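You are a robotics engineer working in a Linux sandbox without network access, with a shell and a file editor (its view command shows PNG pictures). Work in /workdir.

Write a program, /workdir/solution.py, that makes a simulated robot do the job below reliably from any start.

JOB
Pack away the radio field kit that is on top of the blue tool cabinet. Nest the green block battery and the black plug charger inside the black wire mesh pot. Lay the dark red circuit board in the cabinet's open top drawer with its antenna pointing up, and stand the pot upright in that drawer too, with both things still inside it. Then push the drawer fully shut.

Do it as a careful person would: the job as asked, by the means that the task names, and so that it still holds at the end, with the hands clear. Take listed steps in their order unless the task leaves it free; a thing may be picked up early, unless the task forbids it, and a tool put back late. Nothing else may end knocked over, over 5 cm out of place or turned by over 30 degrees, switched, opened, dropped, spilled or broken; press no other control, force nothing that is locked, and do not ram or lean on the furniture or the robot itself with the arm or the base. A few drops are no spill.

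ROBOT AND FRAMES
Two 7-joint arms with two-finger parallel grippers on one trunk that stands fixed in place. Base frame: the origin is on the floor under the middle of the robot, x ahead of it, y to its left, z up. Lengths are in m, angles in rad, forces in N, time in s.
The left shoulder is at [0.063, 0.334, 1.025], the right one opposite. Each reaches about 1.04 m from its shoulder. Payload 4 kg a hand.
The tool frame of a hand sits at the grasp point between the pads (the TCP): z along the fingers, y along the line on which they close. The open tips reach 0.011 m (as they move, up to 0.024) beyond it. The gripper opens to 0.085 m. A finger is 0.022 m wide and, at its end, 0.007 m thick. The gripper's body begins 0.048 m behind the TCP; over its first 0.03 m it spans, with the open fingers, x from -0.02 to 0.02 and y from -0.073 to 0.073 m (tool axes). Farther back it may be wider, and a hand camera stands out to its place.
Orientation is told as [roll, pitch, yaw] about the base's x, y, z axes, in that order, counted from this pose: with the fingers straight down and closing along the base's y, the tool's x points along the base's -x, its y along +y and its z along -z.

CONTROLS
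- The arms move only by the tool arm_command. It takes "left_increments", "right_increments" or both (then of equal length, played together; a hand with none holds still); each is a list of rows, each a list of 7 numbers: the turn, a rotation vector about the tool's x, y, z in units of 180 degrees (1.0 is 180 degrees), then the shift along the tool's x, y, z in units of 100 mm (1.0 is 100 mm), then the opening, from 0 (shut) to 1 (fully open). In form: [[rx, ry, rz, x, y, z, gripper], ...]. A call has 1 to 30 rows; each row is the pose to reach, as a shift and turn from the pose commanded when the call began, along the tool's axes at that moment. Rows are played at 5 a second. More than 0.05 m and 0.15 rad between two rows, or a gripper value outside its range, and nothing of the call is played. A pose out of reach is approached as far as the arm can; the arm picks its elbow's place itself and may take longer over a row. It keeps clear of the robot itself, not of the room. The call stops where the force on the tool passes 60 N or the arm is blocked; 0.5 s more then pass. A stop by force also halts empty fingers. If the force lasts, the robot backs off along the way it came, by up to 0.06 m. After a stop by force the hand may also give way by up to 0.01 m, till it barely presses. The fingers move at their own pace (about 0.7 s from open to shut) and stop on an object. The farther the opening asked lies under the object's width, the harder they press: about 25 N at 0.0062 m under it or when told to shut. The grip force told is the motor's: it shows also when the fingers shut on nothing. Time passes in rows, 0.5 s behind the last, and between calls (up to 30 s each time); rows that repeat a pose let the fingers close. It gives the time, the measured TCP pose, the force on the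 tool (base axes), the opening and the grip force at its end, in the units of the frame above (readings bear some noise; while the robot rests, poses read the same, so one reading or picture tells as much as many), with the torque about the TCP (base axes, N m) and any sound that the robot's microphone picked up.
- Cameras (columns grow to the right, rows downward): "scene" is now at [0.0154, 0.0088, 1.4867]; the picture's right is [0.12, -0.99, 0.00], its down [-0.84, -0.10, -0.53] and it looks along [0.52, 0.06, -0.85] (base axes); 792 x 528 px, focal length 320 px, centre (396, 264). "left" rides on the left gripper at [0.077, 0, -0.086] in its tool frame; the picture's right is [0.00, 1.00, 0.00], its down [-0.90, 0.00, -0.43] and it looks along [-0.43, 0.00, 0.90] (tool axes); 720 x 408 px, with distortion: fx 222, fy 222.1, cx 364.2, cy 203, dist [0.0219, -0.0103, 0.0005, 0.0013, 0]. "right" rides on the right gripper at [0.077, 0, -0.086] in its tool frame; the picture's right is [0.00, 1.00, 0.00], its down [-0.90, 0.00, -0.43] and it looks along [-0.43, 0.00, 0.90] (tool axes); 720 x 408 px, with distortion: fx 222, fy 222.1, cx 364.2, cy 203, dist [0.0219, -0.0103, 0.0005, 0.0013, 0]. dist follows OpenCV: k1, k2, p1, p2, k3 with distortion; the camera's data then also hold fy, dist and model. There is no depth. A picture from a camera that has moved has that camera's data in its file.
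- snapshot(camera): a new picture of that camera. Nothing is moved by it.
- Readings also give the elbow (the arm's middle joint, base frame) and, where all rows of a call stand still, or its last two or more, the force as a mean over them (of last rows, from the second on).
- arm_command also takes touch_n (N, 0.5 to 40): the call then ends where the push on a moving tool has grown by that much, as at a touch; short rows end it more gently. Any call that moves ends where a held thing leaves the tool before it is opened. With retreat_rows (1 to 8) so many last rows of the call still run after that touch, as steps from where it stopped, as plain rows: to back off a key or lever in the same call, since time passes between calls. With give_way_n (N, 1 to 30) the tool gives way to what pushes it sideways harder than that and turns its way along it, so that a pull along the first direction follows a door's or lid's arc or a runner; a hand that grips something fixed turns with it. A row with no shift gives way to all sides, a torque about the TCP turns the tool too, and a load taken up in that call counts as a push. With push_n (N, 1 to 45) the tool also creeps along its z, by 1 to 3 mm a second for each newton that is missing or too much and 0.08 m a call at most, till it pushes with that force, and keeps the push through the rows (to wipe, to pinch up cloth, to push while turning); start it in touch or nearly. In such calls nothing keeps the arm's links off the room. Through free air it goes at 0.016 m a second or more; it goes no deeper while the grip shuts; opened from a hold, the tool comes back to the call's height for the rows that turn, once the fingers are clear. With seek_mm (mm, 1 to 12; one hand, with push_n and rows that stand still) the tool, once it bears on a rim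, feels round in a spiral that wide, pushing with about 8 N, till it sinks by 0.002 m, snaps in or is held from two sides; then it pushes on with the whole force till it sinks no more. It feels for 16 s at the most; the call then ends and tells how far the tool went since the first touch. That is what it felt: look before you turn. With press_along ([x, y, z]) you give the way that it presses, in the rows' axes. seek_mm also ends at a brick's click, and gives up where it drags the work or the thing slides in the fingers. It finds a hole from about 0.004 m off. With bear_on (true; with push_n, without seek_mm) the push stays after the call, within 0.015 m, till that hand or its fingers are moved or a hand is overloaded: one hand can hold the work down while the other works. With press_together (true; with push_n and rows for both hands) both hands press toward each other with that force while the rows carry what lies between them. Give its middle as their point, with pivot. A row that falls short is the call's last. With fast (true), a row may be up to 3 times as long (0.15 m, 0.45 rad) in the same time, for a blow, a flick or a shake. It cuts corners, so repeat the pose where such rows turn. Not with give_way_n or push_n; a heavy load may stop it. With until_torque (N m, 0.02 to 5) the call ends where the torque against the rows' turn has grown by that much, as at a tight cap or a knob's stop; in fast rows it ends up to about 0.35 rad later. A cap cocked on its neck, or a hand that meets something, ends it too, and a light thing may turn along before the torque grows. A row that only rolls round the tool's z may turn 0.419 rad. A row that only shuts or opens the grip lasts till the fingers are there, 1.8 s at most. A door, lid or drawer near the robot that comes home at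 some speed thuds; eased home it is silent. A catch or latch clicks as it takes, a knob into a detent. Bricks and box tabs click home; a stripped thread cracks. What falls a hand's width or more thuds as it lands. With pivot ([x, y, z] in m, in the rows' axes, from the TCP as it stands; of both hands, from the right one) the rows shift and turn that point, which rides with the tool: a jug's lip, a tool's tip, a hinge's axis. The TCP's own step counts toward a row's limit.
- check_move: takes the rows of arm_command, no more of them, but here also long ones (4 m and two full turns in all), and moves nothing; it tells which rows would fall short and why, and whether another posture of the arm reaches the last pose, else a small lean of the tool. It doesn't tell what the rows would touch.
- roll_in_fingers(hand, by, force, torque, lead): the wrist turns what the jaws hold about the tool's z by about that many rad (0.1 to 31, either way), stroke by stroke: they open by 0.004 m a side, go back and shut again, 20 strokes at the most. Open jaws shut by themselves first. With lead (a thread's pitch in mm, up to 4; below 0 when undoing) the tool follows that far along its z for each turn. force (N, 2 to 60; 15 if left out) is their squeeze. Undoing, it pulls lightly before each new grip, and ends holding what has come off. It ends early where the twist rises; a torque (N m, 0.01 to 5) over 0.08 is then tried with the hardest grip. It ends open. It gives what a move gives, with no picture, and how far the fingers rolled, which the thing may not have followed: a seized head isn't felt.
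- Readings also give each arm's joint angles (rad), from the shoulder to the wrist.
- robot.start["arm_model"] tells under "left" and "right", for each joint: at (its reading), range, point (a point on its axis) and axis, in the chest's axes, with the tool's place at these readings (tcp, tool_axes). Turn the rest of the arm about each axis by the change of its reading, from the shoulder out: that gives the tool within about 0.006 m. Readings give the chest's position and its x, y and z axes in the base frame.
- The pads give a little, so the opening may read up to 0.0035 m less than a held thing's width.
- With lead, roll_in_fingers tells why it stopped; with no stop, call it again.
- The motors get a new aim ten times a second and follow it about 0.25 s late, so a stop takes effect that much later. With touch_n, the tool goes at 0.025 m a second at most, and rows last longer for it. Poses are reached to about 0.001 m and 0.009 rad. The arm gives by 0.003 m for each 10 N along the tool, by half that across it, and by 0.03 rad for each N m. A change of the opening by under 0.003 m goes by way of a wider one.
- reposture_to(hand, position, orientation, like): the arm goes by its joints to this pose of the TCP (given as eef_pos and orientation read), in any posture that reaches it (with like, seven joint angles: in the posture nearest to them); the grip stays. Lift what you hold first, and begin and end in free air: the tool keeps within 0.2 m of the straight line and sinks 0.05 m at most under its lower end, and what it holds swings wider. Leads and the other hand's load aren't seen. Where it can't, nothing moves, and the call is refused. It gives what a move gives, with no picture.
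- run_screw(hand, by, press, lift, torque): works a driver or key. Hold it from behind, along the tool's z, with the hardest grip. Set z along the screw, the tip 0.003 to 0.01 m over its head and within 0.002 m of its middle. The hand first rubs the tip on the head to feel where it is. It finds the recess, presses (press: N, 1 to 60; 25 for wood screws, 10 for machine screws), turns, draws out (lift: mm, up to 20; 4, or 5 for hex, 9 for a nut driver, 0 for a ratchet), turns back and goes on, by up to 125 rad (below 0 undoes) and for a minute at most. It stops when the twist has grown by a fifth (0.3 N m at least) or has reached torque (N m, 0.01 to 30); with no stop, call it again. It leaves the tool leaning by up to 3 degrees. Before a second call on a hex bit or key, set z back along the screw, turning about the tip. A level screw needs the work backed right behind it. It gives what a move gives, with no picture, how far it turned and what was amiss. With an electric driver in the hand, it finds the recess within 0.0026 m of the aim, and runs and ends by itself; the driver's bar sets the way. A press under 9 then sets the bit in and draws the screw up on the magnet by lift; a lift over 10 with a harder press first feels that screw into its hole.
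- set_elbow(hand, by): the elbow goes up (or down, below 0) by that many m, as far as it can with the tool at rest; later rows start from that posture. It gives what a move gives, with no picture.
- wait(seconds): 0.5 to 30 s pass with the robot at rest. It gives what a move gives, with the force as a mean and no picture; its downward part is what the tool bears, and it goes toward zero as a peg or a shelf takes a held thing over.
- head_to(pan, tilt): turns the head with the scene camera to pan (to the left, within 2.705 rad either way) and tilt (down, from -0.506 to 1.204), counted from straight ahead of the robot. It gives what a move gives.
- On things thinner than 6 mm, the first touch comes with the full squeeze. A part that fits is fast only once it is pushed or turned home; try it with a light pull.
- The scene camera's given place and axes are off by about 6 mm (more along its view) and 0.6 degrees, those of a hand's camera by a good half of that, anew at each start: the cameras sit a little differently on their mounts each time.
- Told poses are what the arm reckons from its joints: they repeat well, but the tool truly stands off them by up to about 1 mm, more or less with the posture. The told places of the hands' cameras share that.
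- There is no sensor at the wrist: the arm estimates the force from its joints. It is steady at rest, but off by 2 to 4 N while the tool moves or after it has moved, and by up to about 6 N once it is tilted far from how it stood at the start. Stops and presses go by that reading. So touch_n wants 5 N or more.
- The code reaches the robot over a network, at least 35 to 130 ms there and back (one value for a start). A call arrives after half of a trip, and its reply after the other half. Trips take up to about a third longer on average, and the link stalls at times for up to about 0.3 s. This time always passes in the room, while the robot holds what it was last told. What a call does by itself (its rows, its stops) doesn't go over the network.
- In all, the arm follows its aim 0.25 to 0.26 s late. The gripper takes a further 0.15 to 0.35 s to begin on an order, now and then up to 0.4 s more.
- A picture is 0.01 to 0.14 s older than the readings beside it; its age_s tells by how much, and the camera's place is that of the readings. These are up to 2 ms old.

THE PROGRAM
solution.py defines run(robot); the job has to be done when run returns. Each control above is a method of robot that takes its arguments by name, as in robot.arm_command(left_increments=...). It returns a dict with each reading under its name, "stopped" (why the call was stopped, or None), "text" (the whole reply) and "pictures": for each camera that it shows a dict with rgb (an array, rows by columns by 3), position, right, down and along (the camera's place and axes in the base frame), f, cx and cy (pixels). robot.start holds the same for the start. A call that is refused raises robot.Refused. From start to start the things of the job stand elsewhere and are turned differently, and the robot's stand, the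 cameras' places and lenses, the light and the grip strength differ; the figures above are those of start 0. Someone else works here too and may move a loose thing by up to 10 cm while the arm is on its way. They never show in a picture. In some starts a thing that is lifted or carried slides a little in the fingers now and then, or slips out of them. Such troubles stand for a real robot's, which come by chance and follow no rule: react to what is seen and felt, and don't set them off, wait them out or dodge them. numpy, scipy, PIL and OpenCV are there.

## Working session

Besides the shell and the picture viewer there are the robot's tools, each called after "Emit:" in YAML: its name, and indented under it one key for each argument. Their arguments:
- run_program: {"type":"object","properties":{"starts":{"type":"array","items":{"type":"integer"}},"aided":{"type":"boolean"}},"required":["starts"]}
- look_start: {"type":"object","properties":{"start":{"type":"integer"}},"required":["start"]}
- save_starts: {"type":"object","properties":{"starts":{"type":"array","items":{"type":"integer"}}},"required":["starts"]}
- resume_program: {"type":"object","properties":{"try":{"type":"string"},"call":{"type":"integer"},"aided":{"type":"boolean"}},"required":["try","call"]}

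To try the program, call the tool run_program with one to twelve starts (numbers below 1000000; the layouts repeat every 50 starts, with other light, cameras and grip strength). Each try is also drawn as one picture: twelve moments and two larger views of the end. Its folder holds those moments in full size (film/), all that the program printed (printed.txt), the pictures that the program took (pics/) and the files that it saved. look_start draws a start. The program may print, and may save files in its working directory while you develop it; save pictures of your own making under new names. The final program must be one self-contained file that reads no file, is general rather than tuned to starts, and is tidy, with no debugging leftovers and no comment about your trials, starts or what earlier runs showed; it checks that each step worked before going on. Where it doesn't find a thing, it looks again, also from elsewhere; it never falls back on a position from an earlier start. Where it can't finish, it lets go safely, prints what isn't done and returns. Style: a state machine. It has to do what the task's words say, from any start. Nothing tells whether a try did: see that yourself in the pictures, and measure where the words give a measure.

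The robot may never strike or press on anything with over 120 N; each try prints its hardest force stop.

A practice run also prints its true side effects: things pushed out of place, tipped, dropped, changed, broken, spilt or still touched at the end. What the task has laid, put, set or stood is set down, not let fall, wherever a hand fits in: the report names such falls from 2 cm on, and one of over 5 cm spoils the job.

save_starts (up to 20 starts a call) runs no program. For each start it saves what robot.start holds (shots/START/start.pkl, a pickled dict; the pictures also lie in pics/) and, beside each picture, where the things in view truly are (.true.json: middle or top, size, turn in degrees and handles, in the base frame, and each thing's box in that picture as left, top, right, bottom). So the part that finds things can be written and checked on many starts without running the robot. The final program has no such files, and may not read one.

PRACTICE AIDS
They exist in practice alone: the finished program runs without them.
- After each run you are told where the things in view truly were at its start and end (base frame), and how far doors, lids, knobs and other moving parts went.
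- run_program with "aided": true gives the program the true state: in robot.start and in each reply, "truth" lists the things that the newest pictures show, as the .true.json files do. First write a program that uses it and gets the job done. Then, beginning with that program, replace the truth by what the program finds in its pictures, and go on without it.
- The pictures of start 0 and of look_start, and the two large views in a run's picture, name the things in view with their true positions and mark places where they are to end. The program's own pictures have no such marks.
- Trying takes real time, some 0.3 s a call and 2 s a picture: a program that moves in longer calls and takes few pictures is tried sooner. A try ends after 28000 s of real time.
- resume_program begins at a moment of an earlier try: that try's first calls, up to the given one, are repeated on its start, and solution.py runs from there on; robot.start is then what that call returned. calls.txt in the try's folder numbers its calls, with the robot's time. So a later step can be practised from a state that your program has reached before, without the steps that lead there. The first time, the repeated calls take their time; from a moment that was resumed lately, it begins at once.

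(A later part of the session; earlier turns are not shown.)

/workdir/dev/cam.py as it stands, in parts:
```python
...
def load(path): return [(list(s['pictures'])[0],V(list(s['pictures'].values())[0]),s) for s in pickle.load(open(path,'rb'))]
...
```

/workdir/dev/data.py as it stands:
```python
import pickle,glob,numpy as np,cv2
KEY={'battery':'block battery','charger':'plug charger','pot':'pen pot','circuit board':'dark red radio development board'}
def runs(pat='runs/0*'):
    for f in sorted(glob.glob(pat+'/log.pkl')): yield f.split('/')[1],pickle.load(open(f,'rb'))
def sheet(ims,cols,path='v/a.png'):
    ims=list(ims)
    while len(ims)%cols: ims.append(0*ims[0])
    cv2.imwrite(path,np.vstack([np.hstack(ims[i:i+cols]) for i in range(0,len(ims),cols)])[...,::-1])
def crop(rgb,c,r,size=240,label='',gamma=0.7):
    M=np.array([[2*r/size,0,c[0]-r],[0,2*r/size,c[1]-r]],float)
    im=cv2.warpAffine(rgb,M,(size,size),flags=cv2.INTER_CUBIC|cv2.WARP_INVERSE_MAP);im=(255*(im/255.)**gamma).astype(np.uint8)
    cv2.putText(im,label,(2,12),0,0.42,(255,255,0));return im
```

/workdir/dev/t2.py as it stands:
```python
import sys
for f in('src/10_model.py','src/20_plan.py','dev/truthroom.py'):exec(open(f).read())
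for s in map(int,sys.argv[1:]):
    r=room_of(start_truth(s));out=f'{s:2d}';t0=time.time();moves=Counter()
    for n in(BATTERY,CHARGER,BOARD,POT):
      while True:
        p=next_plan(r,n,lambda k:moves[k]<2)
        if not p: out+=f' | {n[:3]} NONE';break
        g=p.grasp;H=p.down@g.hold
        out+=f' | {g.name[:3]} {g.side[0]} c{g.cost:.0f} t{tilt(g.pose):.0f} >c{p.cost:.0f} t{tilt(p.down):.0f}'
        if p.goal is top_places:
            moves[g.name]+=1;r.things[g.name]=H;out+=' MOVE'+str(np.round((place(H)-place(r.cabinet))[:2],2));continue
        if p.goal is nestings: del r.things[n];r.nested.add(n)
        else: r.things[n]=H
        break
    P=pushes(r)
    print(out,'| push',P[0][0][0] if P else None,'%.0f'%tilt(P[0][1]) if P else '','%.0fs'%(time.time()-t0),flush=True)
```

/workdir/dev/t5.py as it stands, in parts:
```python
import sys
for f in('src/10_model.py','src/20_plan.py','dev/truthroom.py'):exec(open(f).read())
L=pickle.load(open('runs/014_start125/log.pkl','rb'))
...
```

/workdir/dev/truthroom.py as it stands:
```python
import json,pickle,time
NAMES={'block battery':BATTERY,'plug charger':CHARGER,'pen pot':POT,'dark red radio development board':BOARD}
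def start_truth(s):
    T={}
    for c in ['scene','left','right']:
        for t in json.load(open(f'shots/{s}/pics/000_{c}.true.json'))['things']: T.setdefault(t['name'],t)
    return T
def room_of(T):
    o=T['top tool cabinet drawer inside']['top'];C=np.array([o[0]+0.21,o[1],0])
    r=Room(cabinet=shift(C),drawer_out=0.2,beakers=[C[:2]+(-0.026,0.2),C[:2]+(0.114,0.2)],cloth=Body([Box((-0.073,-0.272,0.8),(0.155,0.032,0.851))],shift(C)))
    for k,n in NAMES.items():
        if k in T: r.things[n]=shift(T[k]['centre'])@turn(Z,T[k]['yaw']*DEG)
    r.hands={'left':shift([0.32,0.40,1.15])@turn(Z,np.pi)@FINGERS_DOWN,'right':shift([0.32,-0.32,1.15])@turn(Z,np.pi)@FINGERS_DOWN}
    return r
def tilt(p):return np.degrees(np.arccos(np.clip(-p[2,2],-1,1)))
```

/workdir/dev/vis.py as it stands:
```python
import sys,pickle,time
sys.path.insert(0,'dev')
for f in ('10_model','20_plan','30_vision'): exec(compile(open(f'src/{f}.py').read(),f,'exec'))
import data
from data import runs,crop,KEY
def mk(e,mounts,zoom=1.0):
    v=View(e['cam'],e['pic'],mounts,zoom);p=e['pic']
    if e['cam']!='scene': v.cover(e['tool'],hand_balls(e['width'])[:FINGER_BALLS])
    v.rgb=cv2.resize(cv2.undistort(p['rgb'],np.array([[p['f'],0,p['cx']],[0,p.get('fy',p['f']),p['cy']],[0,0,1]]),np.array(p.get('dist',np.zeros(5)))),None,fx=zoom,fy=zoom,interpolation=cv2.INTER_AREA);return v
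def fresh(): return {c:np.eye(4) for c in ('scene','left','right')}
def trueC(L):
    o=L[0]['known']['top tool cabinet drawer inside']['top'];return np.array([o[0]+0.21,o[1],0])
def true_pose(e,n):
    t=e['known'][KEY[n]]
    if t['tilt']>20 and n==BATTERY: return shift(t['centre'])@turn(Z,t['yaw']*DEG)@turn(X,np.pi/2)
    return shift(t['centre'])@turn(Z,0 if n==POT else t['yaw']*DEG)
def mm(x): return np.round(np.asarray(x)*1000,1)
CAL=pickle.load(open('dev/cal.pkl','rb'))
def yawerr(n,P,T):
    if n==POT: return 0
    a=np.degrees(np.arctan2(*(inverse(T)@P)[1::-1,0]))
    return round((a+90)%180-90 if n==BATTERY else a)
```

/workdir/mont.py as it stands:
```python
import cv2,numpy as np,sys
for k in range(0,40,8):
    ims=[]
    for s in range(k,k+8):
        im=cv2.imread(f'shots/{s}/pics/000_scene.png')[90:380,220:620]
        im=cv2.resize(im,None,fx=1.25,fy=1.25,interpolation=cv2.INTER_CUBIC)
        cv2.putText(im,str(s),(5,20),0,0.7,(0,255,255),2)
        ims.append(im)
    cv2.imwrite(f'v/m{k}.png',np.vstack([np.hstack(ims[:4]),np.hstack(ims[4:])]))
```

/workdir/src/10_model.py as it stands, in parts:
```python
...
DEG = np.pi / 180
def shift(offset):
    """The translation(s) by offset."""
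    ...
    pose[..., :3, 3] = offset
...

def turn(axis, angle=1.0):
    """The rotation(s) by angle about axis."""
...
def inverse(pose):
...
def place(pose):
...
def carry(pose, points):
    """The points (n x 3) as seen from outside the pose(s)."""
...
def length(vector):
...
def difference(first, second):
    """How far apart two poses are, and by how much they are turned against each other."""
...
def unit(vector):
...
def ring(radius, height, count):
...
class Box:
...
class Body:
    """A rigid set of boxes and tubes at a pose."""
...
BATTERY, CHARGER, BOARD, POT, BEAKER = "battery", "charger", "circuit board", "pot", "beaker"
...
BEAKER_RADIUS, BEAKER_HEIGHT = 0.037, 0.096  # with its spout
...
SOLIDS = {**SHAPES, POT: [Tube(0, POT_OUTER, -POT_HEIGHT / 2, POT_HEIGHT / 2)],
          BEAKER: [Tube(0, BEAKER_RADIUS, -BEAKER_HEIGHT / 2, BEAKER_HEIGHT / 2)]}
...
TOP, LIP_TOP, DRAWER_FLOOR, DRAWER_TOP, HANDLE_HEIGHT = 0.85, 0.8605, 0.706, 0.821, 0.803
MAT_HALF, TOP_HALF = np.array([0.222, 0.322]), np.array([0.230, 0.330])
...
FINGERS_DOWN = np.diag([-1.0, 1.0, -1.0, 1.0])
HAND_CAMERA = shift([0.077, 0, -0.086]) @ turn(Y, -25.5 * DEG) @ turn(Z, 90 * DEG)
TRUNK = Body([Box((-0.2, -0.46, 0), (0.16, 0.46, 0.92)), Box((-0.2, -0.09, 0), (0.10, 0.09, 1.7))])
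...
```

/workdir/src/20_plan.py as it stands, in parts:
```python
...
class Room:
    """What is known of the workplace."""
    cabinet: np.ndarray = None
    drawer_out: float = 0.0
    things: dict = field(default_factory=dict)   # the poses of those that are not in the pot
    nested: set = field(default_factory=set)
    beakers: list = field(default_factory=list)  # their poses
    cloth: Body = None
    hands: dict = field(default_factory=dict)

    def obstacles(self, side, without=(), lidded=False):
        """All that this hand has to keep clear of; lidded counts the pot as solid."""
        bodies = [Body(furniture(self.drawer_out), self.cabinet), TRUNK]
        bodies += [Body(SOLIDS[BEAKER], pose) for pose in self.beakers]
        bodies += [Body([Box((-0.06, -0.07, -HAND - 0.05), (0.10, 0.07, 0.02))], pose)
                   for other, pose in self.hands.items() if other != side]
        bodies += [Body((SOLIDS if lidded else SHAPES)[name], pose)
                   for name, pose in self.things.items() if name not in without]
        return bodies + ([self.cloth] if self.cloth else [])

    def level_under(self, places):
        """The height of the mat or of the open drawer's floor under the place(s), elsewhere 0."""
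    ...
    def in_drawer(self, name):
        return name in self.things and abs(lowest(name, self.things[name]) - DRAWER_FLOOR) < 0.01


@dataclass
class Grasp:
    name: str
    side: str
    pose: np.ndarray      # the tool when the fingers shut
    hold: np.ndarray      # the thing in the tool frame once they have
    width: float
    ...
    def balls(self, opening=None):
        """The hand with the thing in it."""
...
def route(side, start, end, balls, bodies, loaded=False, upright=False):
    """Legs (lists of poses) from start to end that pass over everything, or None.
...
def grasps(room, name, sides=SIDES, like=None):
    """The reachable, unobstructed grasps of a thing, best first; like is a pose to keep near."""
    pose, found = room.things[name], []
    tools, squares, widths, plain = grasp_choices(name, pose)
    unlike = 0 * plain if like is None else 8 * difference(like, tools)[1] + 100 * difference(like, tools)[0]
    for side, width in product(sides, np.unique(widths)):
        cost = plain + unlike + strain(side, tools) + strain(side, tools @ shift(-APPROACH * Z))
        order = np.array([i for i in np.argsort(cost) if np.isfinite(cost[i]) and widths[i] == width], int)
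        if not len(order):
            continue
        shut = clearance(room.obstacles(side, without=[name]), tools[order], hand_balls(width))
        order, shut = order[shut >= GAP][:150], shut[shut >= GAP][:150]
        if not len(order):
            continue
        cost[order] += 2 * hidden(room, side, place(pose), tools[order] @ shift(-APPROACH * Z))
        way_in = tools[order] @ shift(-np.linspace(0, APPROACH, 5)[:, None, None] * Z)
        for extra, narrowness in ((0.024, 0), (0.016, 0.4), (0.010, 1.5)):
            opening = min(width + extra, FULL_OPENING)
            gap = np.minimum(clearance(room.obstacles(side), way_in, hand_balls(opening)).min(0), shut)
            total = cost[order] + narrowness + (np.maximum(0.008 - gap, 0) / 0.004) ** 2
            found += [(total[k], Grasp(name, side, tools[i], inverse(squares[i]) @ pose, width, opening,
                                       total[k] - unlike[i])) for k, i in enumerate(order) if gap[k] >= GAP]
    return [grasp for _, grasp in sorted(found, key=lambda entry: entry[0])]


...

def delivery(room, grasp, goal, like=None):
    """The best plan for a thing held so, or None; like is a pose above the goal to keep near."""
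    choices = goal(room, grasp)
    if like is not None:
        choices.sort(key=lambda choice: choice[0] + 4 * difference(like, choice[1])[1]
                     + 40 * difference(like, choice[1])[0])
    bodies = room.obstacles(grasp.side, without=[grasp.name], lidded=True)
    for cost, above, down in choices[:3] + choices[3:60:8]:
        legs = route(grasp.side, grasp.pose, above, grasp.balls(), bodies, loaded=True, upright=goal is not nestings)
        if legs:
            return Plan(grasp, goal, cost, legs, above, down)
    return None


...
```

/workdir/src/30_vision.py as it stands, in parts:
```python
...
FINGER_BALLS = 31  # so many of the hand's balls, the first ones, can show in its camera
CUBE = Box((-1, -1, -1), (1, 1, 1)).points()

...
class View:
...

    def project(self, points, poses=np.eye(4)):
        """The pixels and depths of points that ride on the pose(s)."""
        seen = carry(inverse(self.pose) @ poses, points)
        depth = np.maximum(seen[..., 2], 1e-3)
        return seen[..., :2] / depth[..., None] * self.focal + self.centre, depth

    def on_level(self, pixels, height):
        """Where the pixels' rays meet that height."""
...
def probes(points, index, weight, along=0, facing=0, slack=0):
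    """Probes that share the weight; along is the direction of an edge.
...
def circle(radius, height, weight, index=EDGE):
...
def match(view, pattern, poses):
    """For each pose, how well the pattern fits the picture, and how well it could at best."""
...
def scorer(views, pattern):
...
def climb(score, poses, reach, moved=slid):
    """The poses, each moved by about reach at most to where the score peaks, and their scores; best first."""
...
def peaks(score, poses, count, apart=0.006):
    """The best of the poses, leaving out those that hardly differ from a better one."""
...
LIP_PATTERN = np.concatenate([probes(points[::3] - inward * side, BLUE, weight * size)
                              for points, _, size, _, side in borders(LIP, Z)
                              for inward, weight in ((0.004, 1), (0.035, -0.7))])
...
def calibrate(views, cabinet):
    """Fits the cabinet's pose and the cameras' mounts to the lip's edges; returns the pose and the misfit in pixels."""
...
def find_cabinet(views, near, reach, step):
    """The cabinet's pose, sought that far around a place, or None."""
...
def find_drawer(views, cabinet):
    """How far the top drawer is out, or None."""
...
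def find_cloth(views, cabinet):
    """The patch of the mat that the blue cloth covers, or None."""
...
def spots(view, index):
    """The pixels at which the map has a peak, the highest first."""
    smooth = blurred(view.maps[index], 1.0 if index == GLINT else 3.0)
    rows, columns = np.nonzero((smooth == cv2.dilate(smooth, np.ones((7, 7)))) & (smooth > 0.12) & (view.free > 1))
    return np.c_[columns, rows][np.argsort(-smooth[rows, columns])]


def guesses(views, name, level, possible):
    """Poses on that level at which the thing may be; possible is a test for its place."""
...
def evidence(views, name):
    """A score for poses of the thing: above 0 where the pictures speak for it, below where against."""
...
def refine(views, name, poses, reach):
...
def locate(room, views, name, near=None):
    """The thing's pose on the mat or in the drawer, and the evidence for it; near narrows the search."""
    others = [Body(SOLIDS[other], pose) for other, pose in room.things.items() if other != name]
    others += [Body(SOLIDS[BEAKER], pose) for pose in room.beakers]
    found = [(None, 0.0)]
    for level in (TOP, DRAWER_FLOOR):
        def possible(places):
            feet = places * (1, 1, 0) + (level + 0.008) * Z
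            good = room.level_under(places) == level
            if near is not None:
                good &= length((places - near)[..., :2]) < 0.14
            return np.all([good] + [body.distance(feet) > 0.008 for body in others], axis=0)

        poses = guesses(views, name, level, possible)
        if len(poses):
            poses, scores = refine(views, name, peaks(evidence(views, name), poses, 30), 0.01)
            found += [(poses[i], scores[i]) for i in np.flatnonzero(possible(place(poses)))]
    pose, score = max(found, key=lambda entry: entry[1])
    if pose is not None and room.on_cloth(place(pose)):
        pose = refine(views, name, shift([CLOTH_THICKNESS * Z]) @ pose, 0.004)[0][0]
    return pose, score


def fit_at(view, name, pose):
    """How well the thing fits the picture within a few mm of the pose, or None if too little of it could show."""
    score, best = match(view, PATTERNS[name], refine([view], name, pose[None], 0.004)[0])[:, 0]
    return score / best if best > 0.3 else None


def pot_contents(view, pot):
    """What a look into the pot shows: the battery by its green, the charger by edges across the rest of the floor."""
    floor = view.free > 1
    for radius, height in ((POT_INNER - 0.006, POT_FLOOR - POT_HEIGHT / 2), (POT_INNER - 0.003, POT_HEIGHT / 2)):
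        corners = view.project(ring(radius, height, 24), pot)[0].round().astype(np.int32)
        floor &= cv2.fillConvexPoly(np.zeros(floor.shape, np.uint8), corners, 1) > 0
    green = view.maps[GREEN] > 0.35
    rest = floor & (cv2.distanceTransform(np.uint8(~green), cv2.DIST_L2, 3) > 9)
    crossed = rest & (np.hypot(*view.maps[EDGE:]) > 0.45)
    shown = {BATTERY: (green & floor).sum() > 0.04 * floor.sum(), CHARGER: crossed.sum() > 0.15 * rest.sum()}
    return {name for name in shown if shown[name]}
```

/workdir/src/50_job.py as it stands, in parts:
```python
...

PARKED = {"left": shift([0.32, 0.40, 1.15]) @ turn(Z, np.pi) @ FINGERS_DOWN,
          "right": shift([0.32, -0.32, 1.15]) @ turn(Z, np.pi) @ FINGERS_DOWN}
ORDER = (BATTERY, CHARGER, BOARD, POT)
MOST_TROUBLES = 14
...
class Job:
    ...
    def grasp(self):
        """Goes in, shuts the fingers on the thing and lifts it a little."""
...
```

```bash
cd /workdir && python3 - <<'E'
s=open('dev/truthroom.py').read()
s=s.replace("beakers=[C[:2]+(-0.026,0.2),C[:2]+(0.114,0.2)],cloth=Body([Box((-0.073,-0.272,0.8),(0.155,0.032,0.851))]","beakers=[shift(C+(x,0.2,TOP+BEAKER_HEIGHT/2)) for x in (-0.026,0.114)],cloth=Body([Box((-0.073,-0.272,0.0),(0.155,0.032,0.8485))]")
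open('dev/truthroom.py','w').write(s)
E
(OMP_NUM_THREADS=1 python3 dev/t2.py $(seq 0 19) > /tmp/a.txt 2>&1 & OMP_NUM_THREADS=1 python3 dev/t2.py $(seq 20 39) > /tmp/b.txt 2>&1; wait); cat /tmp/a.txt /tmp/b.txt
```

```text
 0 | bat l c0 t38 >c5 t10 | cha r c0 t30 >c7 t5 | cir r c0 t8 >c1 t8 | pot r c0 t0 >c1 t0 | push l 10 14s
 1 | bat r c11 t45 >c5 t45 MOVE[-0.17  0.16] | bat r c0 t38 >c6 t10 | cha r c6 t45 >c5 t10 | cir r c0 t8 >c1 t8 | pot r c0 t8 >c1 t8 | push l 30 32s
 2 | bat r c0 t38 >c4 t5 | cha l c0 t45 >c6 t5 | cir r c0 t8 >c1 t8 | pot l c0 t0 >c1 t0 | push l 10 14s
 3 | bat l c0 t38 >c9 t40 | cha l c2 t30 >c11 t40 | cir r c0 t8 >c1 t8 | pot l c2 t37 >c1 t37 | push r 30 23s
 4 | bat l c0 t38 >c7 t30 | cha l c0 t38 >c9 t30 | cir r c0 t8 >c1 t8 | pot r c1 t23 >c1 t23 | push l 30 16s
 5 | bat r c0 t38 >c5 t15 | cha r c0 t45 >c6 t20 | cir r c0 t8 >c1 t8 | pot l c0 t8 >c1 t8 | push l 10 25s
 6 | bat r c0 t30 >c6 t5 | cha l c0 t38 >c5 t10 | cir r c0 t8 >c1 t8 | pot r c0 t0 >c1 t0 | push l 20 23s
 7 | bat l c0 t37 >c6 t15 | cha l c0 t45 >c7 t20 | cir r c0 t0 >c2 t0 | pot r c0 t0 >c1 t0 | push l 10 21s
 8 | bat r c0 t38 >c5 t5 | cha r c8 t47 >c5 t5 | cir r c0 t7 >c1 t7 | pot r c0 t0 >c1 t0 | push l 20 14s
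 9 | pot l c1 t30 >c3 t30 MOVE[-0.17  0.24] | bat l c0 t45 >c6 t15 | cha l c0 t38 >c9 t20 | cir r c3 t15 >c3 t15 | pot l c1 t15 >c1 t15 | push r 30 17s
10 | bat l c0 t38 >c8 t30 | cha l c0 t38 >c8 t25 | cir r c0 t15 >c1 t15 | pot r c1 t22 >c1 t22 | push l 30 14s
11 | bat r c0 t45 >c5 t5 | cha r c0 t45 >c5 t5 | cir r c0 t8 >c1 t8 | pot r c0 t0 >c1 t0 | push l 10 15s
12 | bat r c0 t45 >c4 t0 | cha l c8 t10 >c1 t7 MOVE[-0.15  0.26] | cha l c0 t38 >c6 t15 | cir r c0 t15 >c1 t15 | pot r c0 t0 >c1 t0 | push l 20 88s
13 | bat l c0 t38 >c5 t15 | cha r c12 t60 >c5 t60 MOVE[-0.12 -0.  ] | cha r c0 t45 >c8 t30 | cir r c0 t0 >c1 t0 | pot l c0 t15 >c1 t15 | push r 30 33s
14 | bat l c0 t53 >c4 t0 | cha l c0 t45 >c5 t0 | cir r c0 t7 >c1 t7 | pot l c0 t0 >c1 t0 | push l 10 15s
15 | bat r c0 t38 >c4 t5 | cha l c3 t8 >c8 t25 | cir r c0 t8 >c1 t8 | pot l c0 t0 >c1 t0 | push l 20 17s
16 | bat l c0 t38 >c4 t5 | cha r c3 t60 >c5 t5 | cir r c0 t8 >c1 t8 | pot l c0 t0 >c1 t0 | push l 10 37s
17 | bat l c0 t38 >c7 t20 | cha l c0 t45 >c7 t25 | cir r c0 t15 >c1 t15 | pot l c1 t22 >c1 t22 | push l 10 18s
18 | bat l c12 t47 >c2 t45 MOVE[-0.17  0.26] | bat l c0 t38 >c5 t10 | cha r c0 t30 >c8 t25 | cir r c0 t8 >c1 t8 | pot l c0 t8 >c1 t8 | push r 30 29s
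19 | bat l c0 t38 >c6 t15 | cha l c1 t38 >c7 t15 | cir r c3 t8 >c1 t8 | pot l c0 t15 >c1 t15 | push r 30 14s
20 | bat r c0 t38 >c4 t5 | cha l c0 t45 >c6 t15 | cir r c2 t0 >c2 t0 | pot r c0 t0 >c1 t0 | push l 10 15s
21 | bat l c0 t38 >c6 t20 | cha l c0 t38 >c7 t20 | cir r c0 t0 >c1 t0 | pot l c1 t23 >c1 t23 | push l 20 24s
22 | pot l c1 t23 >c5 t23 MOVE[-0.17 -0.02] | bat l c0 t30 >c7 t30 | cha l c2 t38 >c10 t30 | cir r c0 t15 >c1 t15 | pot r c1 t15 >c1 t15 | push l 30 23s
23 | bat r c28 t55 >c6 t52 MOVE[-0.17  0.18] | bat r c1 t68 >c5 t20 | cha l c0 t38 >c10 t30 | cir r c3 t23 >c2 t23 | pot r c1 t23 >c1 t23 | push l 30 23s
24 | bat l c0 t30 >c5 t10 | cha l c2 t45 >c6 t10 | cir r c0 t8 >c1 t8 | pot l c0 t0 >c1 t0 | push l 30 14s
25 | bat r c23 t68 >c4 t68 MOVE[-0.12  0.26] | bat l c0 t30 >c5 t15 | cha r c3 t60 >c8 t15 | cir r c0 t8 >c1 t8 | pot l c0 t15 >c1 t15 | push l 30 26s
26 | bat r c0 t38 >c5 t15 | cha r c0 t38 >c7 t15 | cir r c2 t0 >c2 t0 | pot r c0 t15 >c1 t15 | push l 30 27s
27 | bat r c1 t53 >c5 t15 | cha r c1 t38 >c6 t20 | cir r c0 t15 >c1 t15 | pot r c0 t15 >c1 t15 | push l 30 18s
28 | bat r c0 t45 >c5 t10 | cha l c11 t23 >c1 t23 MOVE[-0.15  0.26] | cha r c0 t45 >c5 t15 | cir r c0 t8 >c1 t8 | pot r c0 t8 >c1 t7 | push l 20 27s
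29 | bat r c0 t53 >c8 t35 | cha l c0 t45 >c9 t35 | cir r c2 t15 >c3 t15 | pot l c2 t30 >c1 t30 | push r 30 22s
30 | bat r c1 t30 >c6 t15 | cha r c0 t45 >c6 t15 | cir l c3 t15 >c1 t15 | pot l c0 t15 >c1 t15 | push l 20 73s
31 | bat l c0 t38 >c7 t20 | cha r c2 t45 >c6 t20 | cir r c0 t8 >c1 t8 | pot r c0 t15 >c1 t15 | push l 30 17s
32 | bat r c18 t54 >c1 t53 MOVE[-0.15  0.26] | bat r c0 t38 >c6 t10 | cha r c5 t17 >c10 t20 | cir r c0 t7 >c1 t7 | pot r c0 t7 >c1 t7 | push l 20 37s
33 | bat l c0 t45 >c5 t10 | cha l c0 t30 >c7 t15 | cir r c1 t8 >c1 t8 | pot l c0 t8 >c1 t8 | push l 20 21s
34 | bat r c1 t60 >c4 t5 | cha r c0 t38 >c6 t5 | cir r c0 t8 >c1 t8 | pot r c0 t0 >c1 t0 | push l 20 14s
35 | bat l c0 t30 >c5 t0 | cha l c0 t38 >c6 t10 | cir r c0 t8 >c1 t8 | pot l c0 t0 >c1 t0 | push r 10 14s
36 | bat l c3 t31 >c7 t30 | cha l c20 t45 >c2 t45 MOVE[-0.17  0.26] | cha r c0 t38 >c7 t20 | cir r c0 t8 >c1 t8 | pot r c1 t15 >c1 t15 | push l 30 25s
37 | bat r c0 t38 >c5 t5 | cha r c2 t30 >c7 t10 | cir r c0 t8 >c1 t8 | pot r c0 t0 >c1 t0 | push l 20 38s
38 | bat r c0 t38 >c5 t5 | cha l c1 t30 >c7 t10 | cir r c0 t8 >c1 t8 | pot r c0 t0 >c1 t0 | push l 10 15s
39 | bat l c0 t38 >c5 t5 | cha l c1 t23 >c9 t20 | cir r c0 t0 >c1 t0 | pot r c0 t0 >c1 t0 | push r 10 62s
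```

```bash
cd /workdir && cat dev/v2.py dev/v8.py dev/mont.py; python3 - <<'E'
import pickle,numpy as np
C=pickle.load(open('runs/014_start28/calls.pkl','rb')) if __import__('os').path.exists('runs/014_start28/calls.pkl') else None
import glob
print(glob.glob('runs/014*'))
for f in glob.glob('runs/014*/calls.pkl')[:4]:
    C=pickle.load(open(f,'rb'))
    for c,a,r in C[-8:-2]:
        if c=='arm_command': print(a,r['stopped'] and r['stopped'][:50],r['left_eef_pos'],r['left_ft_force'],r['right_ft_force'])
    print()
E
```

```text
exec(open('dev/vis.py').read())
CAL={}
for n,L in runs():
    t=time.time();M=fresh();V=[mk(e,M) for e in L[:5]];C=trueC(L);t1=time.time()
    x,y=grid(np.arange(0.5,1.25,0.008),np.arange(-0.4,0.4,0.008))
    sc=scorer(V[:1],LIP_PATTERN);P,s=climb(sc,peaks(sc,shift(np.c_[x,y,0*x]),8,0.02),np.array([0.016,0.016,0.05]))
    x,y=grid(*[np.arange(-0.06,0.06,0.005)]*2)
    sc=scorer(V[1:],LIP_PATTERN);P2,s2=climb(sc,peaks(sc,shift(np.c_[x,y,0*x])@P[0],3),np.array([0.008,0.008,0.05]));t2=time.time()
    cab,r=calibrate(V,P2[0]);CAL[n]=(cab,dict(M))
    print(n,mm(place(cab)-C)[:2],round(rotation_vector(cab)[2]/DEG,2),round(r,2),mm(place(M['left'])),mm(place(M['right'])))
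pickle.dump(CAL,open('dev/cal.pkl','wb'))
exec(open('dev/vis.py').read())
name={'b':BATTERY,'c':CHARGER,'p':POT,'d':BOARD}[sys.argv[1]];kind=sys.argv[2];ims=[];R=[]
for n,L in runs():
    cab,M=CAL[n]
    for i,e in enumerate(L):
        if not((e['stack'][0]==kind and (e.get('name')==name or kind=='carry')) or (e['stack'][1]==kind=='nest')): continue
        v=mk(e,M,float(sys.argv[3]));T=true_pose(e,name);level=TOP if place(T)[2]>0.84 else DRAWER_FLOOR
        if kind=='carry': v.cover(e['tool']@e['hold'],np.array([[*b.middle+d*b.half*0.5,0.009] for b in SHAPES[e['name']][:1] for d in CUBE]))
        region=lambda p:length((p-place(T))[...,:2])<0.12
        sc=scorer([v],PATTERNS[name]);G=np.concatenate([guesses([v],name,level,region),T[None]])
        P,s=climb(sc,peaks(sc,G,30),np.array([0.010,0.010,0.4*(name!=POT)]))
        P0,s0=climb(sc,T[None],np.array([0.006,0.006,0.2*(name!=POT)]));b=match(v,PATTERNS[name],P0)[1][0]+1e-9
        far=(length(place(P)-place(P0[0]))>0.008);err=mm(place(P0[0])-place(T))[:2]
        R.append((s0[0]/b,s[far][:1].sum()/b,length(err),abs(yawerr(name,P0[0],T))))
        if len(sys.argv)>4: print(n[9:],e['cam'][0],np.round(mm((place(P0[0])-place(T))@v.pose[:3,:3])[:2]),end='; ')
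        c,d=v.project(place(T)[None]);im=v.rgb.copy();im[v.free<1]//=2
        for p in v.project(outline(name),P0[0])[0]: cv2.circle(im,p.round().astype(int).tolist(),0,(255,0,0),-1)
        ims.append(crop(im,c[0],{POT:0.085,BOARD:0.09}.get(name,0.05)*v.focal[0]/d[0],190,'%s %.2f/%.2f e%.0f y%d'%(n[9:],*R[-1])))
R=np.array(R);print(len(R));print(np.round(np.percentile(np.c_[R,R[:,0]-R[:,1]],[0,10,50,90,100],axis=0),2))
o=np.argsort(R[:,0]-R[:,1]-0.03*R[:,2]);data.sheet([ims[i] for i in o[:24]],8)
import sys,pickle,cv2,numpy as np,glob
# mont.py run idx...   (no idx: list)
L=pickle.load(open(sorted(glob.glob(f'runs/{sys.argv[1]}*/log.pkl'),key=len)[0] if '/' not in sys.argv[1] else sys.argv[1],'rb'))
if len(sys.argv)==2:
    for i,e in enumerate(L):
        n=e.get('name');k={'battery':'block battery','charger':'plug charger','pot':'pen pot','circuit board':'dark red radio development board'}.get(n)
        t=e['known'].get(k,{})
        print(i,int(e['clock']),e['cam'][0],e['stack'][0],e['stack'][1],n and n[:3],'w%.4f'%e.get('width',0),t.get('centre'),t.get('yaw'),t.get('tilt'))
else:
    ims=[]
    for i in map(int,sys.argv[2:]):
        im=cv2.resize(L[i]['pic']['rgb'],(720,408)).copy();im=(255*(im/255.)**0.75).astype(np.uint8);cv2.putText(im,str(i),(5,20),0,0.7,(255,255,0),2);ims.append(im)
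    while len(ims)%2: ims.append(0*ims[0])
    cv2.imwrite('v/a.png',np.vstack([np.hstack(ims[i:i+2]) for i in range(0,len(ims),2)])[...,::-1])
['runs/014_start125', 'runs/014_start530', 'runs/014_start322', 'runs/014_start429', 'runs/014_start162', 'runs/014_start73', 'runs/014_start469', 'runs/014_start386', 'runs/014_start251', 'runs/014_start608', 'runs/014_start213', 'runs/014_start567']
{} None [0.3197, 0.4, 1.1505] [-0.4, -0.5, 0.9] [-2.5, 1.5, 0.4]
{} None [0.3198, 0.4, 1.1505] [-0.3, -0.8, 0.9] [-2.4, 0.9, -0.5]
{} None [0.3198, 0.4, 1.1505] [-0.3, -0.8, 0.8] [-2.5, 0.6, 1.6]
{} None [0.3198, 0.4, 1.1505] [-0.3, -0.3, 0.5] [-2.6, 0.1, 0.4]
{'touch_n': 7.0} None [0.3198, 0.4, 1.1505] [0.1, -1.3, 0.7] [-2.8, 0.1, 1.0]
{} None [0.3197, 0.4, 1.1505] [-0.1, -1.6, 0.3] [-2.5, 0.0, 3.3]

{} None [0.3732, -0.1403, 0.8218] [-4.3, 1.0, 1.6] [-0.1, -0.5, -0.1]
{} None [0.4851, -0.1405, 0.8217] [1.6, -1.8, -1.1] [-0.4, -0.7, -1.0]
{'touch_n': 20} None [0.4928, -0.141, 0.8231] [-18.0, 3.5, 7.1] [-0.4, -0.8, -0.1]
{} None [0.4815, -0.1395, 0.8228] [1.6, -2.3, -0.3] [-0.5, 0.8, 0.4]
{} None [0.4814, -0.1399, 0.8524] [0.9, -1.9, -1.4] [-0.6, 0.6, -0.7]

{} None [0.6313, -0.0893, 0.8184] [0.9, 0.9, -0.8] [0.4, 0.7, -0.3]
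{'touch_n': 20} stopped in row 4 (left hand): the force on the too [0.6397, -0.0897, 0.8193] [-0.2, 2.0, -0.9] [-0.1, 1.3, 1.3]
{} None [0.6157, -0.0894, 0.8194] [3.2, -0.5, -1.2] [-0.4, 0.6, 1.6]
{} None [0.6158, -0.0892, 0.8187] [2.7, -0.7, -0.7] [-0.5, 0.9, 1.4]
{} None [0.5398, 0.0357, 0.9043] [0.5, -1.0, -2.8] [-0.4, 1.0, 0.7]
{} None [0.4712, 0.1495, 0.9809] [0.6, 0.0, -3.5] [0.1, 1.7, -1.0]

{} None [0.3188, 0.3976, 1.1501] [0.5, -1.0, -1.0] [1.2, -1.3, -2.5]
{'touch_n': 20} stopped in row 4 (right hand): the force on the to [0.3188, 0.3976, 1.1501] [0.2, -1.1, -0.2] [0.9, -1.4, -1.3]
{} None [0.3188, 0.3976, 1.1501] [-0.2, -1.7, -0.4] [2.3, -0.9, -2.0]
{} None [0.3188, 0.3976, 1.1501] [-0.3, -1.5, -0.4] [1.8, -0.6, -1.5]
{} None [0.3188, 0.3975, 1.1501] [0.4, -1.3, -0.6] [1.9, -0.7, -2.1]
{} None [0.3188, 0.3975, 1.1501] [0.6, -0.8, -0.6] [2.6, 0.6, -1.5]
```

```bash
cd /workdir && python3 - <<'E'
def sub(path, pairs):
    s=open(path).read()
    for a,b in pairs:
        assert s.count(a)==1,(path,a,s.count(a))
        s=s.replace(a,b)
    open(path,'w').write(s)
sub('src/10_model.py',[('''HAND_CAMERA = shift''','''PARKED = {"left": shift([0.32, 0.40, 1.15]) @ turn(Z, np.pi) @ FINGERS_DOWN,
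          "right": shift([0.32, -0.32, 1.15]) @ turn(Z, np.pi) @ FINGERS_DOWN}
HAND_CAMERA = shift''')])
sub('src/20_plan.py',[
('''    hands: dict = field(default_factory=dict)
''','''    failed_grasps: list = field(default_factory=list)
'''),
('''        """All that this hand has to keep clear of; lidded counts the pot as solid."""''',
 '''        """All that this hand has to keep clear of, with the other one parked; lidded counts the pot as solid."""'''),
('for other, pose in self.hands.items()','for other, pose in PARKED.items()'),
('''DRAWER_FLOOR) < 0.01

''','''DRAWER_FLOOR) < 0.01

    def slide_drawer(self, out):
        """Notes that the drawer, with what is in it, now is that far out."""
        way = shift((self.drawer_out - out) * self.cabinet[:3, 0])
        self.things = {name: way @ pose if self.in_drawer(name) else pose for name, pose in self.things.items()}
        self.drawer_out = out

'''),
('''    unlike = 0 * plain if''','''    for failed in room.failed_grasps:
        distance, angle = difference(failed, tools)
        plain += 5 * ((distance < 0.02) & (angle < 25 * DEG))
    unlike = 0 * plain if'''),
('''def delivery(room, grasp, goal, like=None):
    """The best plan for a thing held so, or None; like is a pose above the goal to keep near."""
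    choices = goal(room, grasp)
    if like is not None:
        choices.sort(key=lambda choice: choice[0] + 4 * difference(like, choice[1])[1]
                     + 40 * difference(like, choice[1])[0])
''','''def delivery(room, grasp, goal, start=None):
    """The best plan for a thing held so, or None; start is the tool's pose if it has left the place of the grasp."""
    choices = goal(room, grasp)
    if start is not None:
        choices.sort(key=lambda choice: choice[0] + difference(start, choice[1])[1])
'''),
('''        legs = route(grasp.side, grasp.pose, above, grasp.balls(), bodies, loaded=True, upright=goal is not nestings)''',
'''        legs = route(grasp.side, grasp.pose if start is None else start, above, grasp.balls(), bodies,
                     loaded=True, upright=grasp.name in (BOARD, POT))'''),
])
sub('src/30_vision.py',[
('''    def project(self, points''','''    def cover_inside(self, cabinet):
        """Notes that the cabinet's top hides what is under it."""
        rows, columns = np.indices(self.free.shape).reshape(2, -1)
        points = self.on_level(np.c_[columns, rows], DRAWER_TOP)
        under = (np.abs(carry(inverse(cabinet), points)[:, :2]) < TOP_HALF).all(-1)
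        self.free = np.minimum(self.free, np.float32(np.where(under, self.project(points)[1], 10)).reshape(self.free.shape))

    def project(self, points'''),
('(view.free > 1))\n    return np.c_','(view.free > NEAR))\n    return np.c_'),
('floor = view.free > 1','floor = view.free > NEAR'),
('CUBE = Box','NEAR = 0.16  # no farther from the camera than this is what the hand holds\nCUBE = Box'),
('''    found = [(None, 0.0)]
''','''    apart = 0.025 if name in (POT, BEAKER) else 0.008
    found = [(None, 0.0)]
'''),
('body.distance(feet) > 0.008','body.distance(feet) > apart'),
('''def fit_at(''','''def find_beakers(room, views):
    """The poses of the beakers."""
    room = replace(room, beakers=[])
    while (pose := locate(room, views, BEAKER)[0]) is not None:
        room.beakers.append(pose)
    return room.beakers


def fit_at('''),
])
sub('dev/truthroom.py',[('''    r.hands={'left':shift([0.32,0.40,1.15])@turn(Z,np.pi)@FINGERS_DOWN,'right':shift([0.32,-0.32,1.15])@turn(Z,np.pi)@FINGERS_DOWN}
''','')])
E
cat > dev/w1.py <<'E'
exec(open('dev/vis.py').read())
for n,L in runs():
    t=time.time();M=fresh();V=[mk(e,M) for e in L[:5]];C=trueC(L)
    def cab(views,near,reach,step):
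        P=find_cabinet(views,near,reach,step);return P,scorer(views,LIP_PATTERN)(P[None])[0]/len(views)
    P,s1=cab(V[:1],shift([0.88,0,0]),0.4,0.008);d0=find_drawer(V[:1],P)
    P2,s2=cab(V[1:],P,0.06,0.005);cabn,r=calibrate(V,P2)
    H=V[1:]
    for v in H: v.cover_inside(cabn)
    room=Room(cabn,find_drawer(H,cabn),cloth=find_cloth(H,cabn));o=''
    for nm in (BOARD,POT,BEAKER,BATTERY,CHARGER):
        if nm==BEAKER:
            room.beakers=find_beakers(room,H);o+=' B'+' '.join('%s%.2f'%(mm(place(b)-C)[:2].round(),evidence(H,BEAKER)(b[None])[0]) for b in room.beakers);continue
        p,s=locate(room,H,nm);room.things[nm]=p;o+=' %s %.2f e%.0f'%(nm[:3],s,length(mm(place(p)-place(true_pose(L[4],nm)))))
    print(n[9:],'%.2f %.2f r%.2f'%(s1,s2,r),d0 and round(d0,4),round(room.drawer_out,4),o,'%.0fs'%(time.time()-t),flush=True)
print(mm(place(room.cloth.pose)-C),room.cloth.parts)
E
python3 dev/w1.py
```

```text
0 0.54 0.85 r0.19 0.184 0.2015  cir 3.33 e2 pot 2.76 e1 B[-25. 196.]1.93 [115. 196.]1.62 bat 1.95 e1 cha 5.85 e0 10s
23 0.77 0.83 r0.20 0.185 0.2005  cir 2.52 e0 pot 1.87 e1 B[112. 198.]1.20 [-30. 199.]0.36 bat 1.09 e1 cha 2.39 e2 8s
26 0.60 0.90 r0.21 0.185 0.2  cir 3.61 e1 pot 4.20 e1 B[112. 198.]2.41 [-28. 199.]2.29 [-321.  290.]0.28 [-414.  284.]0.00 bat 1.81 e1 cha 4.25 e2 11s
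28 0.76 0.56 r0.21 0.197 0.2  cir 4.22 e1 pot 3.65 e0 B[-28. 197.]1.74 [114. 198.]1.48 bat 1.65 e1 cha 2.65 e3 9s
3 0.50 0.92 r0.20 0.1755 0.1995  cir 3.43 e0 pot 3.60 e2 B[-30. 198.]1.78 [111. 199.]1.00 bat 1.62 e1 cha 3.25 e3 11s
32 0.53 0.72 r0.23 0.1835 0.1995  cir 2.90 e2 pot 2.86 e0 B[-27. 196.]1.50 [114. 198.]1.06 bat 1.41 e1 cha 4.75 e1 10s
9 0.55 1.15 r0.20 0.2055 0.2  cir 3.10 e1 pot 3.11 e0 B[114. 197.]1.92 [-26. 198.]1.52 bat 1.42 e1 cha 4.70 e1 11s
125 0.74 0.94 r0.20 0.1945 0.2005  cir 3.37 e1 pot 2.91 e2 B[111. 196.]1.63 [-30. 196.]1.49 bat 1.28 e3 cha 4.65 e2 10s
162 0.68 0.94 r0.22 0.1955 0.2005  cir 2.91 e3 pot 2.32 e2 B[113. 196.]1.25 [-29. 200.]0.89 bat 1.06 e1 cha 2.24 e2 10s
213 0.58 0.77 r0.23 0.194 0.2005  cir 3.21 e3 pot 3.75 e1 B[-28. 195.]1.49 [113. 194.]1.47 bat 1.77 e1 cha 3.85 e2 10s
251 0.67 0.86 r0.20 0.188 0.2005  cir 3.46 e2 pot 2.94 e1 B[114. 196.]1.68 [-28. 196.]1.17 bat 1.85 e1 cha 3.25 e0 8s
322 0.86 0.72 r0.20 0.1945 0.2  cir 4.01 e0 pot 4.49 e1 B[114. 196.]2.40 [-26. 196.]1.47 bat 2.20 e1 cha 3.43 e1 10s
386 0.59 0.75 r0.21 0.187 0.2  cir 2.75 e1 pot 1.61 e1 B[113. 196.]1.63 [-27. 196.]0.89 bat 1.18 e1 cha 2.30 e1 10s
429 0.52 0.83 r0.20 0.1875 0.1995  cir 3.45 e1 pot 3.46 e2 B[112. 198.]2.16 [-29. 198.]2.08 bat 1.83 e2 cha 5.16 e2 10s
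469 0.49 0.82 r0.20 0.183 0.2  cir 3.33 e1 pot 3.64 e1 B[-27. 198.]1.84 [112. 196.]1.36 bat 1.69 e1 cha 4.49 e2 8s
530 0.64 0.75 r0.21 0.1885 0.2  cir 2.66 e1 pot 3.68 e1 B[115. 195.]1.40 [-25. 196.]1.19 bat 1.33 e1 cha 3.79 e2 11s
567 0.68 0.78 r0.22 0.1885 0.2015  cir 2.38 e1 pot 2.97 e1 B[115. 195.]1.91 [-26. 195.]1.49 bat 1.38 e1 cha 4.48 e1 10s
608 0.51 1.07 r0.20 0.1825 0.201  cir 3.54 e2 pot 3.74 e2 B[-28. 195.]1.77 [112. 196.]1.29 bat 1.53 e1 cha 3.83 e1 10s
73 0.66 0.86 r0.21 0.1905 0.2005  cir 3.51 e2 pot 2.76 e2 B[113. 197.]1.76 [-28. 196.]0.91 bat 1.76 e1 cha 2.86 e1 8s
[  43.9 -122.1    0. ] [Box(low=(-0.15262435376644135, -0.11499881744384766, 0), high=(0.15262435376644135, 0.11499881744384766, 0.8485))]
```

```bash
cd /workdir && cat > dev/w2.py <<'E'
exec(open('dev/vis.py').read())
ims=[];R=[]
for n,L in runs():
    cab,M=CAL[n];H=[mk(e,M) for e in L[1:5]];C=trueC(L)
    others=[Body(SOLIDS[k],true_pose(L[4],k)) for k in (POT,BOARD)]
    TB=np.array([shift(C+(x,0.197,TOP+BEAKER_HEIGHT/2)) for x in (-0.027,0.113)])
    TB=refine(H,BEAKER,TB,0.006)[0]
    others+=[Body(SOLIDS[BEAKER],p) for p in TB];room=Room(cab,0.2)
    poss=lambda p:np.all([room.level_under(p)==TOP]+[b.distance(p*(1,1,0)+(TOP+0.008)*Z)>0.025 for b in others],axis=0)
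    P,s=refine(H,BEAKER,peaks(evidence(H,BEAKER),guesses(H,BEAKER,TOP,poss),60),0.01);k=poss(place(P));P=P[k]
    q=lambda P:np.divide(*sum(match(v,PATTERNS[BEAKER],P) for v in H))
    i=q(P).argmax()
    print(n[9:],np.round(q(TB),2),np.round(q(P)[i],2),mm(place(P[i])-C)[:2].round(),np.round([match(v,PATTERNS[BEAKER],TB[1:])[:,0] for v in H],1).tolist())
    if n[9:] in('23','162','386'):
        for v in H:
            c,d=v.project(place(TB).mean(0)[None]);ims.append(crop(v.rgb,c[0],0.15*222/d[0],330,n[9:]))
data.sheet(ims,4)
E
python3 dev/w2.py
```

```text
0 [0.57 0.62] 0.24 [ 123. -248.] [[1.2000000476837158, 2.200000047683716], [0.8999999761581421, 1.2999999523162842], [0.0, 0.0], [1.5, 2.299999952316284]]
23 [0.48 0.4 ] 0.22 [-196.  282.] [[0.5, 1.2000000476837158], [0.800000011920929, 2.5], [0.699999988079071, 1.2000000476837158], [0.800000011920929, 2.0999999046325684]]
26 [0.63 0.59] 0.31 [ 124. -244.] [[1.100000023841858, 2.299999952316284], [1.5, 2.4000000953674316], [1.2000000476837158, 1.7999999523162842], [1.2999999523162842, 2.299999952316284]]
28 [0.56 0.57] 0.28 [-190.  -52.] [[1.0, 2.299999952316284], [1.399999976158142, 2.200000047683716], [0.0, 0.0], [1.399999976158142, 2.299999952316284]]
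3 [0.56 0.5 ] 0.26 [-200.  287.] [[0.8999999761581421, 2.299999952316284], [1.2999999523162842, 2.299999952316284], [0.0, 0.0], [1.2999999523162842, 2.200000047683716]]
32 [0.53 0.51] 0.27 [-194.   34.] [[0.8999999761581421, 2.299999952316284], [1.2000000476837158, 2.0999999046325684], [0.0, 0.0], [1.2999999523162842, 2.299999952316284]]
9 [0.59 0.57] 0.24 [-196.   47.] [[0.5, 0.800000011920929], [1.2000000476837158, 2.4000000953674316], [1.100000023841858, 1.600000023841858], [1.100000023841858, 2.0999999046325684]]
125 [0.58 0.53] 0.27 [-195.   54.] [[1.5, 2.299999952316284], [1.399999976158142, 2.4000000953674316], [1.0, 1.7000000476837158], [0.699999988079071, 2.0999999046325684]]
162 [0.52 0.46] 0.24 [-199.  296.] [[0.4000000059604645, 1.399999976158142], [1.0, 2.5], [1.2000000476837158, 2.0999999046325684], [1.2000000476837158, 2.0999999046325684]]
213 [0.53 0.56] 0.24 [190. -97.] [[1.100000023841858, 2.200000047683716], [1.5, 2.299999952316284], [0.0, 0.0], [1.2999999523162842, 2.200000047683716]]
251 [0.52 0.49] 0.3 [-195.  250.] [[1.2999999523162842, 2.299999952316284], [1.100000023841858, 2.5], [0.699999988079071, 1.2000000476837158], [0.8999999761581421, 2.0999999046325684]]
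322 [0.61 0.57] 0.28 [-194.    7.] [[0.699999988079071, 1.2000000476837158], [1.5, 2.5], [0.8999999761581421, 1.2000000476837158], [1.0, 2.0999999046325684]]
386 [0.53 0.48] 0.24 [-193.  281.] [[0.800000011920929, 1.399999976158142], [1.0, 2.5], [0.699999988079071, 1.2000000476837158], [1.0, 2.0999999046325684]]
429 [0.61 0.65] 0.24 [-196.  -37.] [[0.6000000238418579, 0.800000011920929], [1.399999976158142, 2.4000000953674316], [1.100000023841858, 1.600000023841858], [1.399999976158142, 2.0999999046325684]]
469 [0.57 0.55] 0.26 [-194.  -33.] [[0.8999999761581421, 2.299999952316284], [1.600000023841858, 2.4000000953674316], [0.0, 0.0], [1.2999999523162842, 2.200000047683716]]
530 [0.55 0.5 ] 0.21 [-194.  260.] [[1.2000000476837158, 1.600000023841858], [0.8999999761581421, 2.5], [1.0, 1.899999976158142], [0.8999999761581421, 2.0999999046325684]]
567 [0.62 0.53] 0.25 [-194.  298.] [[1.2999999523162842, 2.0], [1.2000000476837158, 2.5], [0.8999999761581421, 2.0], [1.100000023841858, 2.0]]
608 [0.55 0.54] 0.26 [-190.   35.] [[1.100000023841858, 2.299999952316284], [1.399999976158142, 2.200000047683716], [0.0, 0.0], [1.100000023841858, 2.299999952316284]]
73 [0.54 0.47] 0.22 [-196.  296.] [[0.699999988079071, 1.2999999523162842], [1.100000023841858, 2.5], [0.699999988079071, 1.399999976158142], [0.8999999761581421, 2.0999999046325684]]
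```

View /workdir/v/a.png

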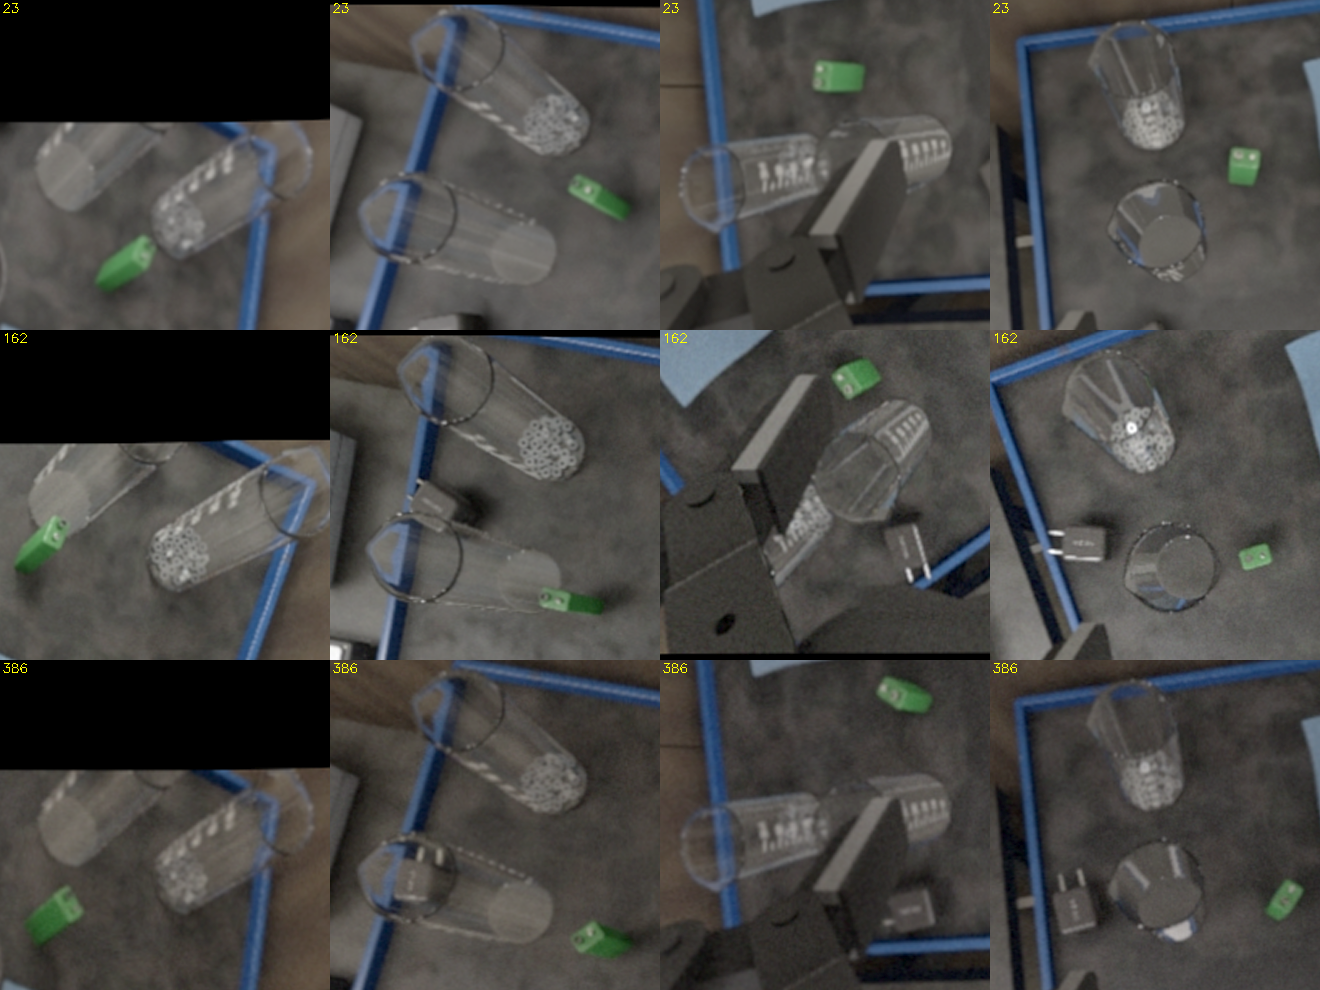

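```bash
cd /workdir && cat > dev/w2.py <<'E'
exec(open('dev/vis.py').read())
R=[];base=0.003-BEAKER_HEIGHT/2
def cyl(r,z0,z1,w,index):
    ends=ring(1,0,24)
    return np.concatenate([probes(np.linspace(z0,z1,3)[:,None]*Z+r*unit(a+b),index,w/2,0,f) for a,b in zip(ends,np.roll(ends,1,0)) for f in ([a,-b],[-a,b])])
P0=PATTERNS[BEAKER]
VAR=[P0,np.concatenate([P0,circle(0.024,base,1.5,LIGHT),circle(0.041,base,-1.5,LIGHT)]),
 np.concatenate([P0,circle(0.024,base,1.0,LIGHT),circle(0.041,base,-1.0,LIGHT),cyl(0.029,-.035,.035,1,LIGHT),cyl(0.041,-.035,.035,-1,LIGHT)]),
 np.concatenate([P0,circle(0.024,base,-1.0,TINT),circle(0.015,base,1.0,LIGHT),circle(0.041,base,-1.0,LIGHT)])]
for n,L in runs():
    cab,M=CAL[n];H=[mk(e,M) for e in L[1:5]];C=trueC(L);row=[]
    for PATTERNS[BEAKER] in VAR:
        others=[Body(SOLIDS[k],true_pose(L[4],k)) for k in (POT,BOARD)]
        TB=np.array([shift(C+(x,0.197,TOP+BEAKER_HEIGHT/2)) for x in (-0.027,0.113)])
        TB=refine(H,BEAKER,TB,0.006)[0]
        others+=[Body(SOLIDS[BEAKER],p) for p in TB];room=Room(cab,0.2)
        poss=lambda p:np.all([room.level_under(p)==TOP]+[b.distance(p*(1,1,0)+(TOP+0.008)*Z)>0.025 for b in others],axis=0)
        sc=scorer(H,PATTERNS[BEAKER])
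        P,s=climb(sc,peaks(sc,guesses(H,BEAKER,TOP,poss),40),np.array([.01,.01,0]));k=poss(place(P));P=P[k]
        q=lambda P:np.divide(*sum(match(v,PATTERNS[BEAKER],P) for v in H))
        row+=[q(TB).min(),q(P).max()]
    R.append(row)
print(np.round(np.percentile(R,[0,10,50,90,100],axis=0),2))
E
python3 dev/w2.py
```

```text
[[0.4  0.19 0.32 0.23 0.3  0.18 0.34 0.12]
 [0.47 0.2  0.34 0.24 0.31 0.19 0.37 0.13]
 [0.53 0.24 0.4  0.25 0.36 0.21 0.42 0.17]
 [0.58 0.29 0.44 0.27 0.41 0.23 0.46 0.2 ]
 [0.61 0.31 0.47 0.33 0.45 0.27 0.48 0.24]]
```

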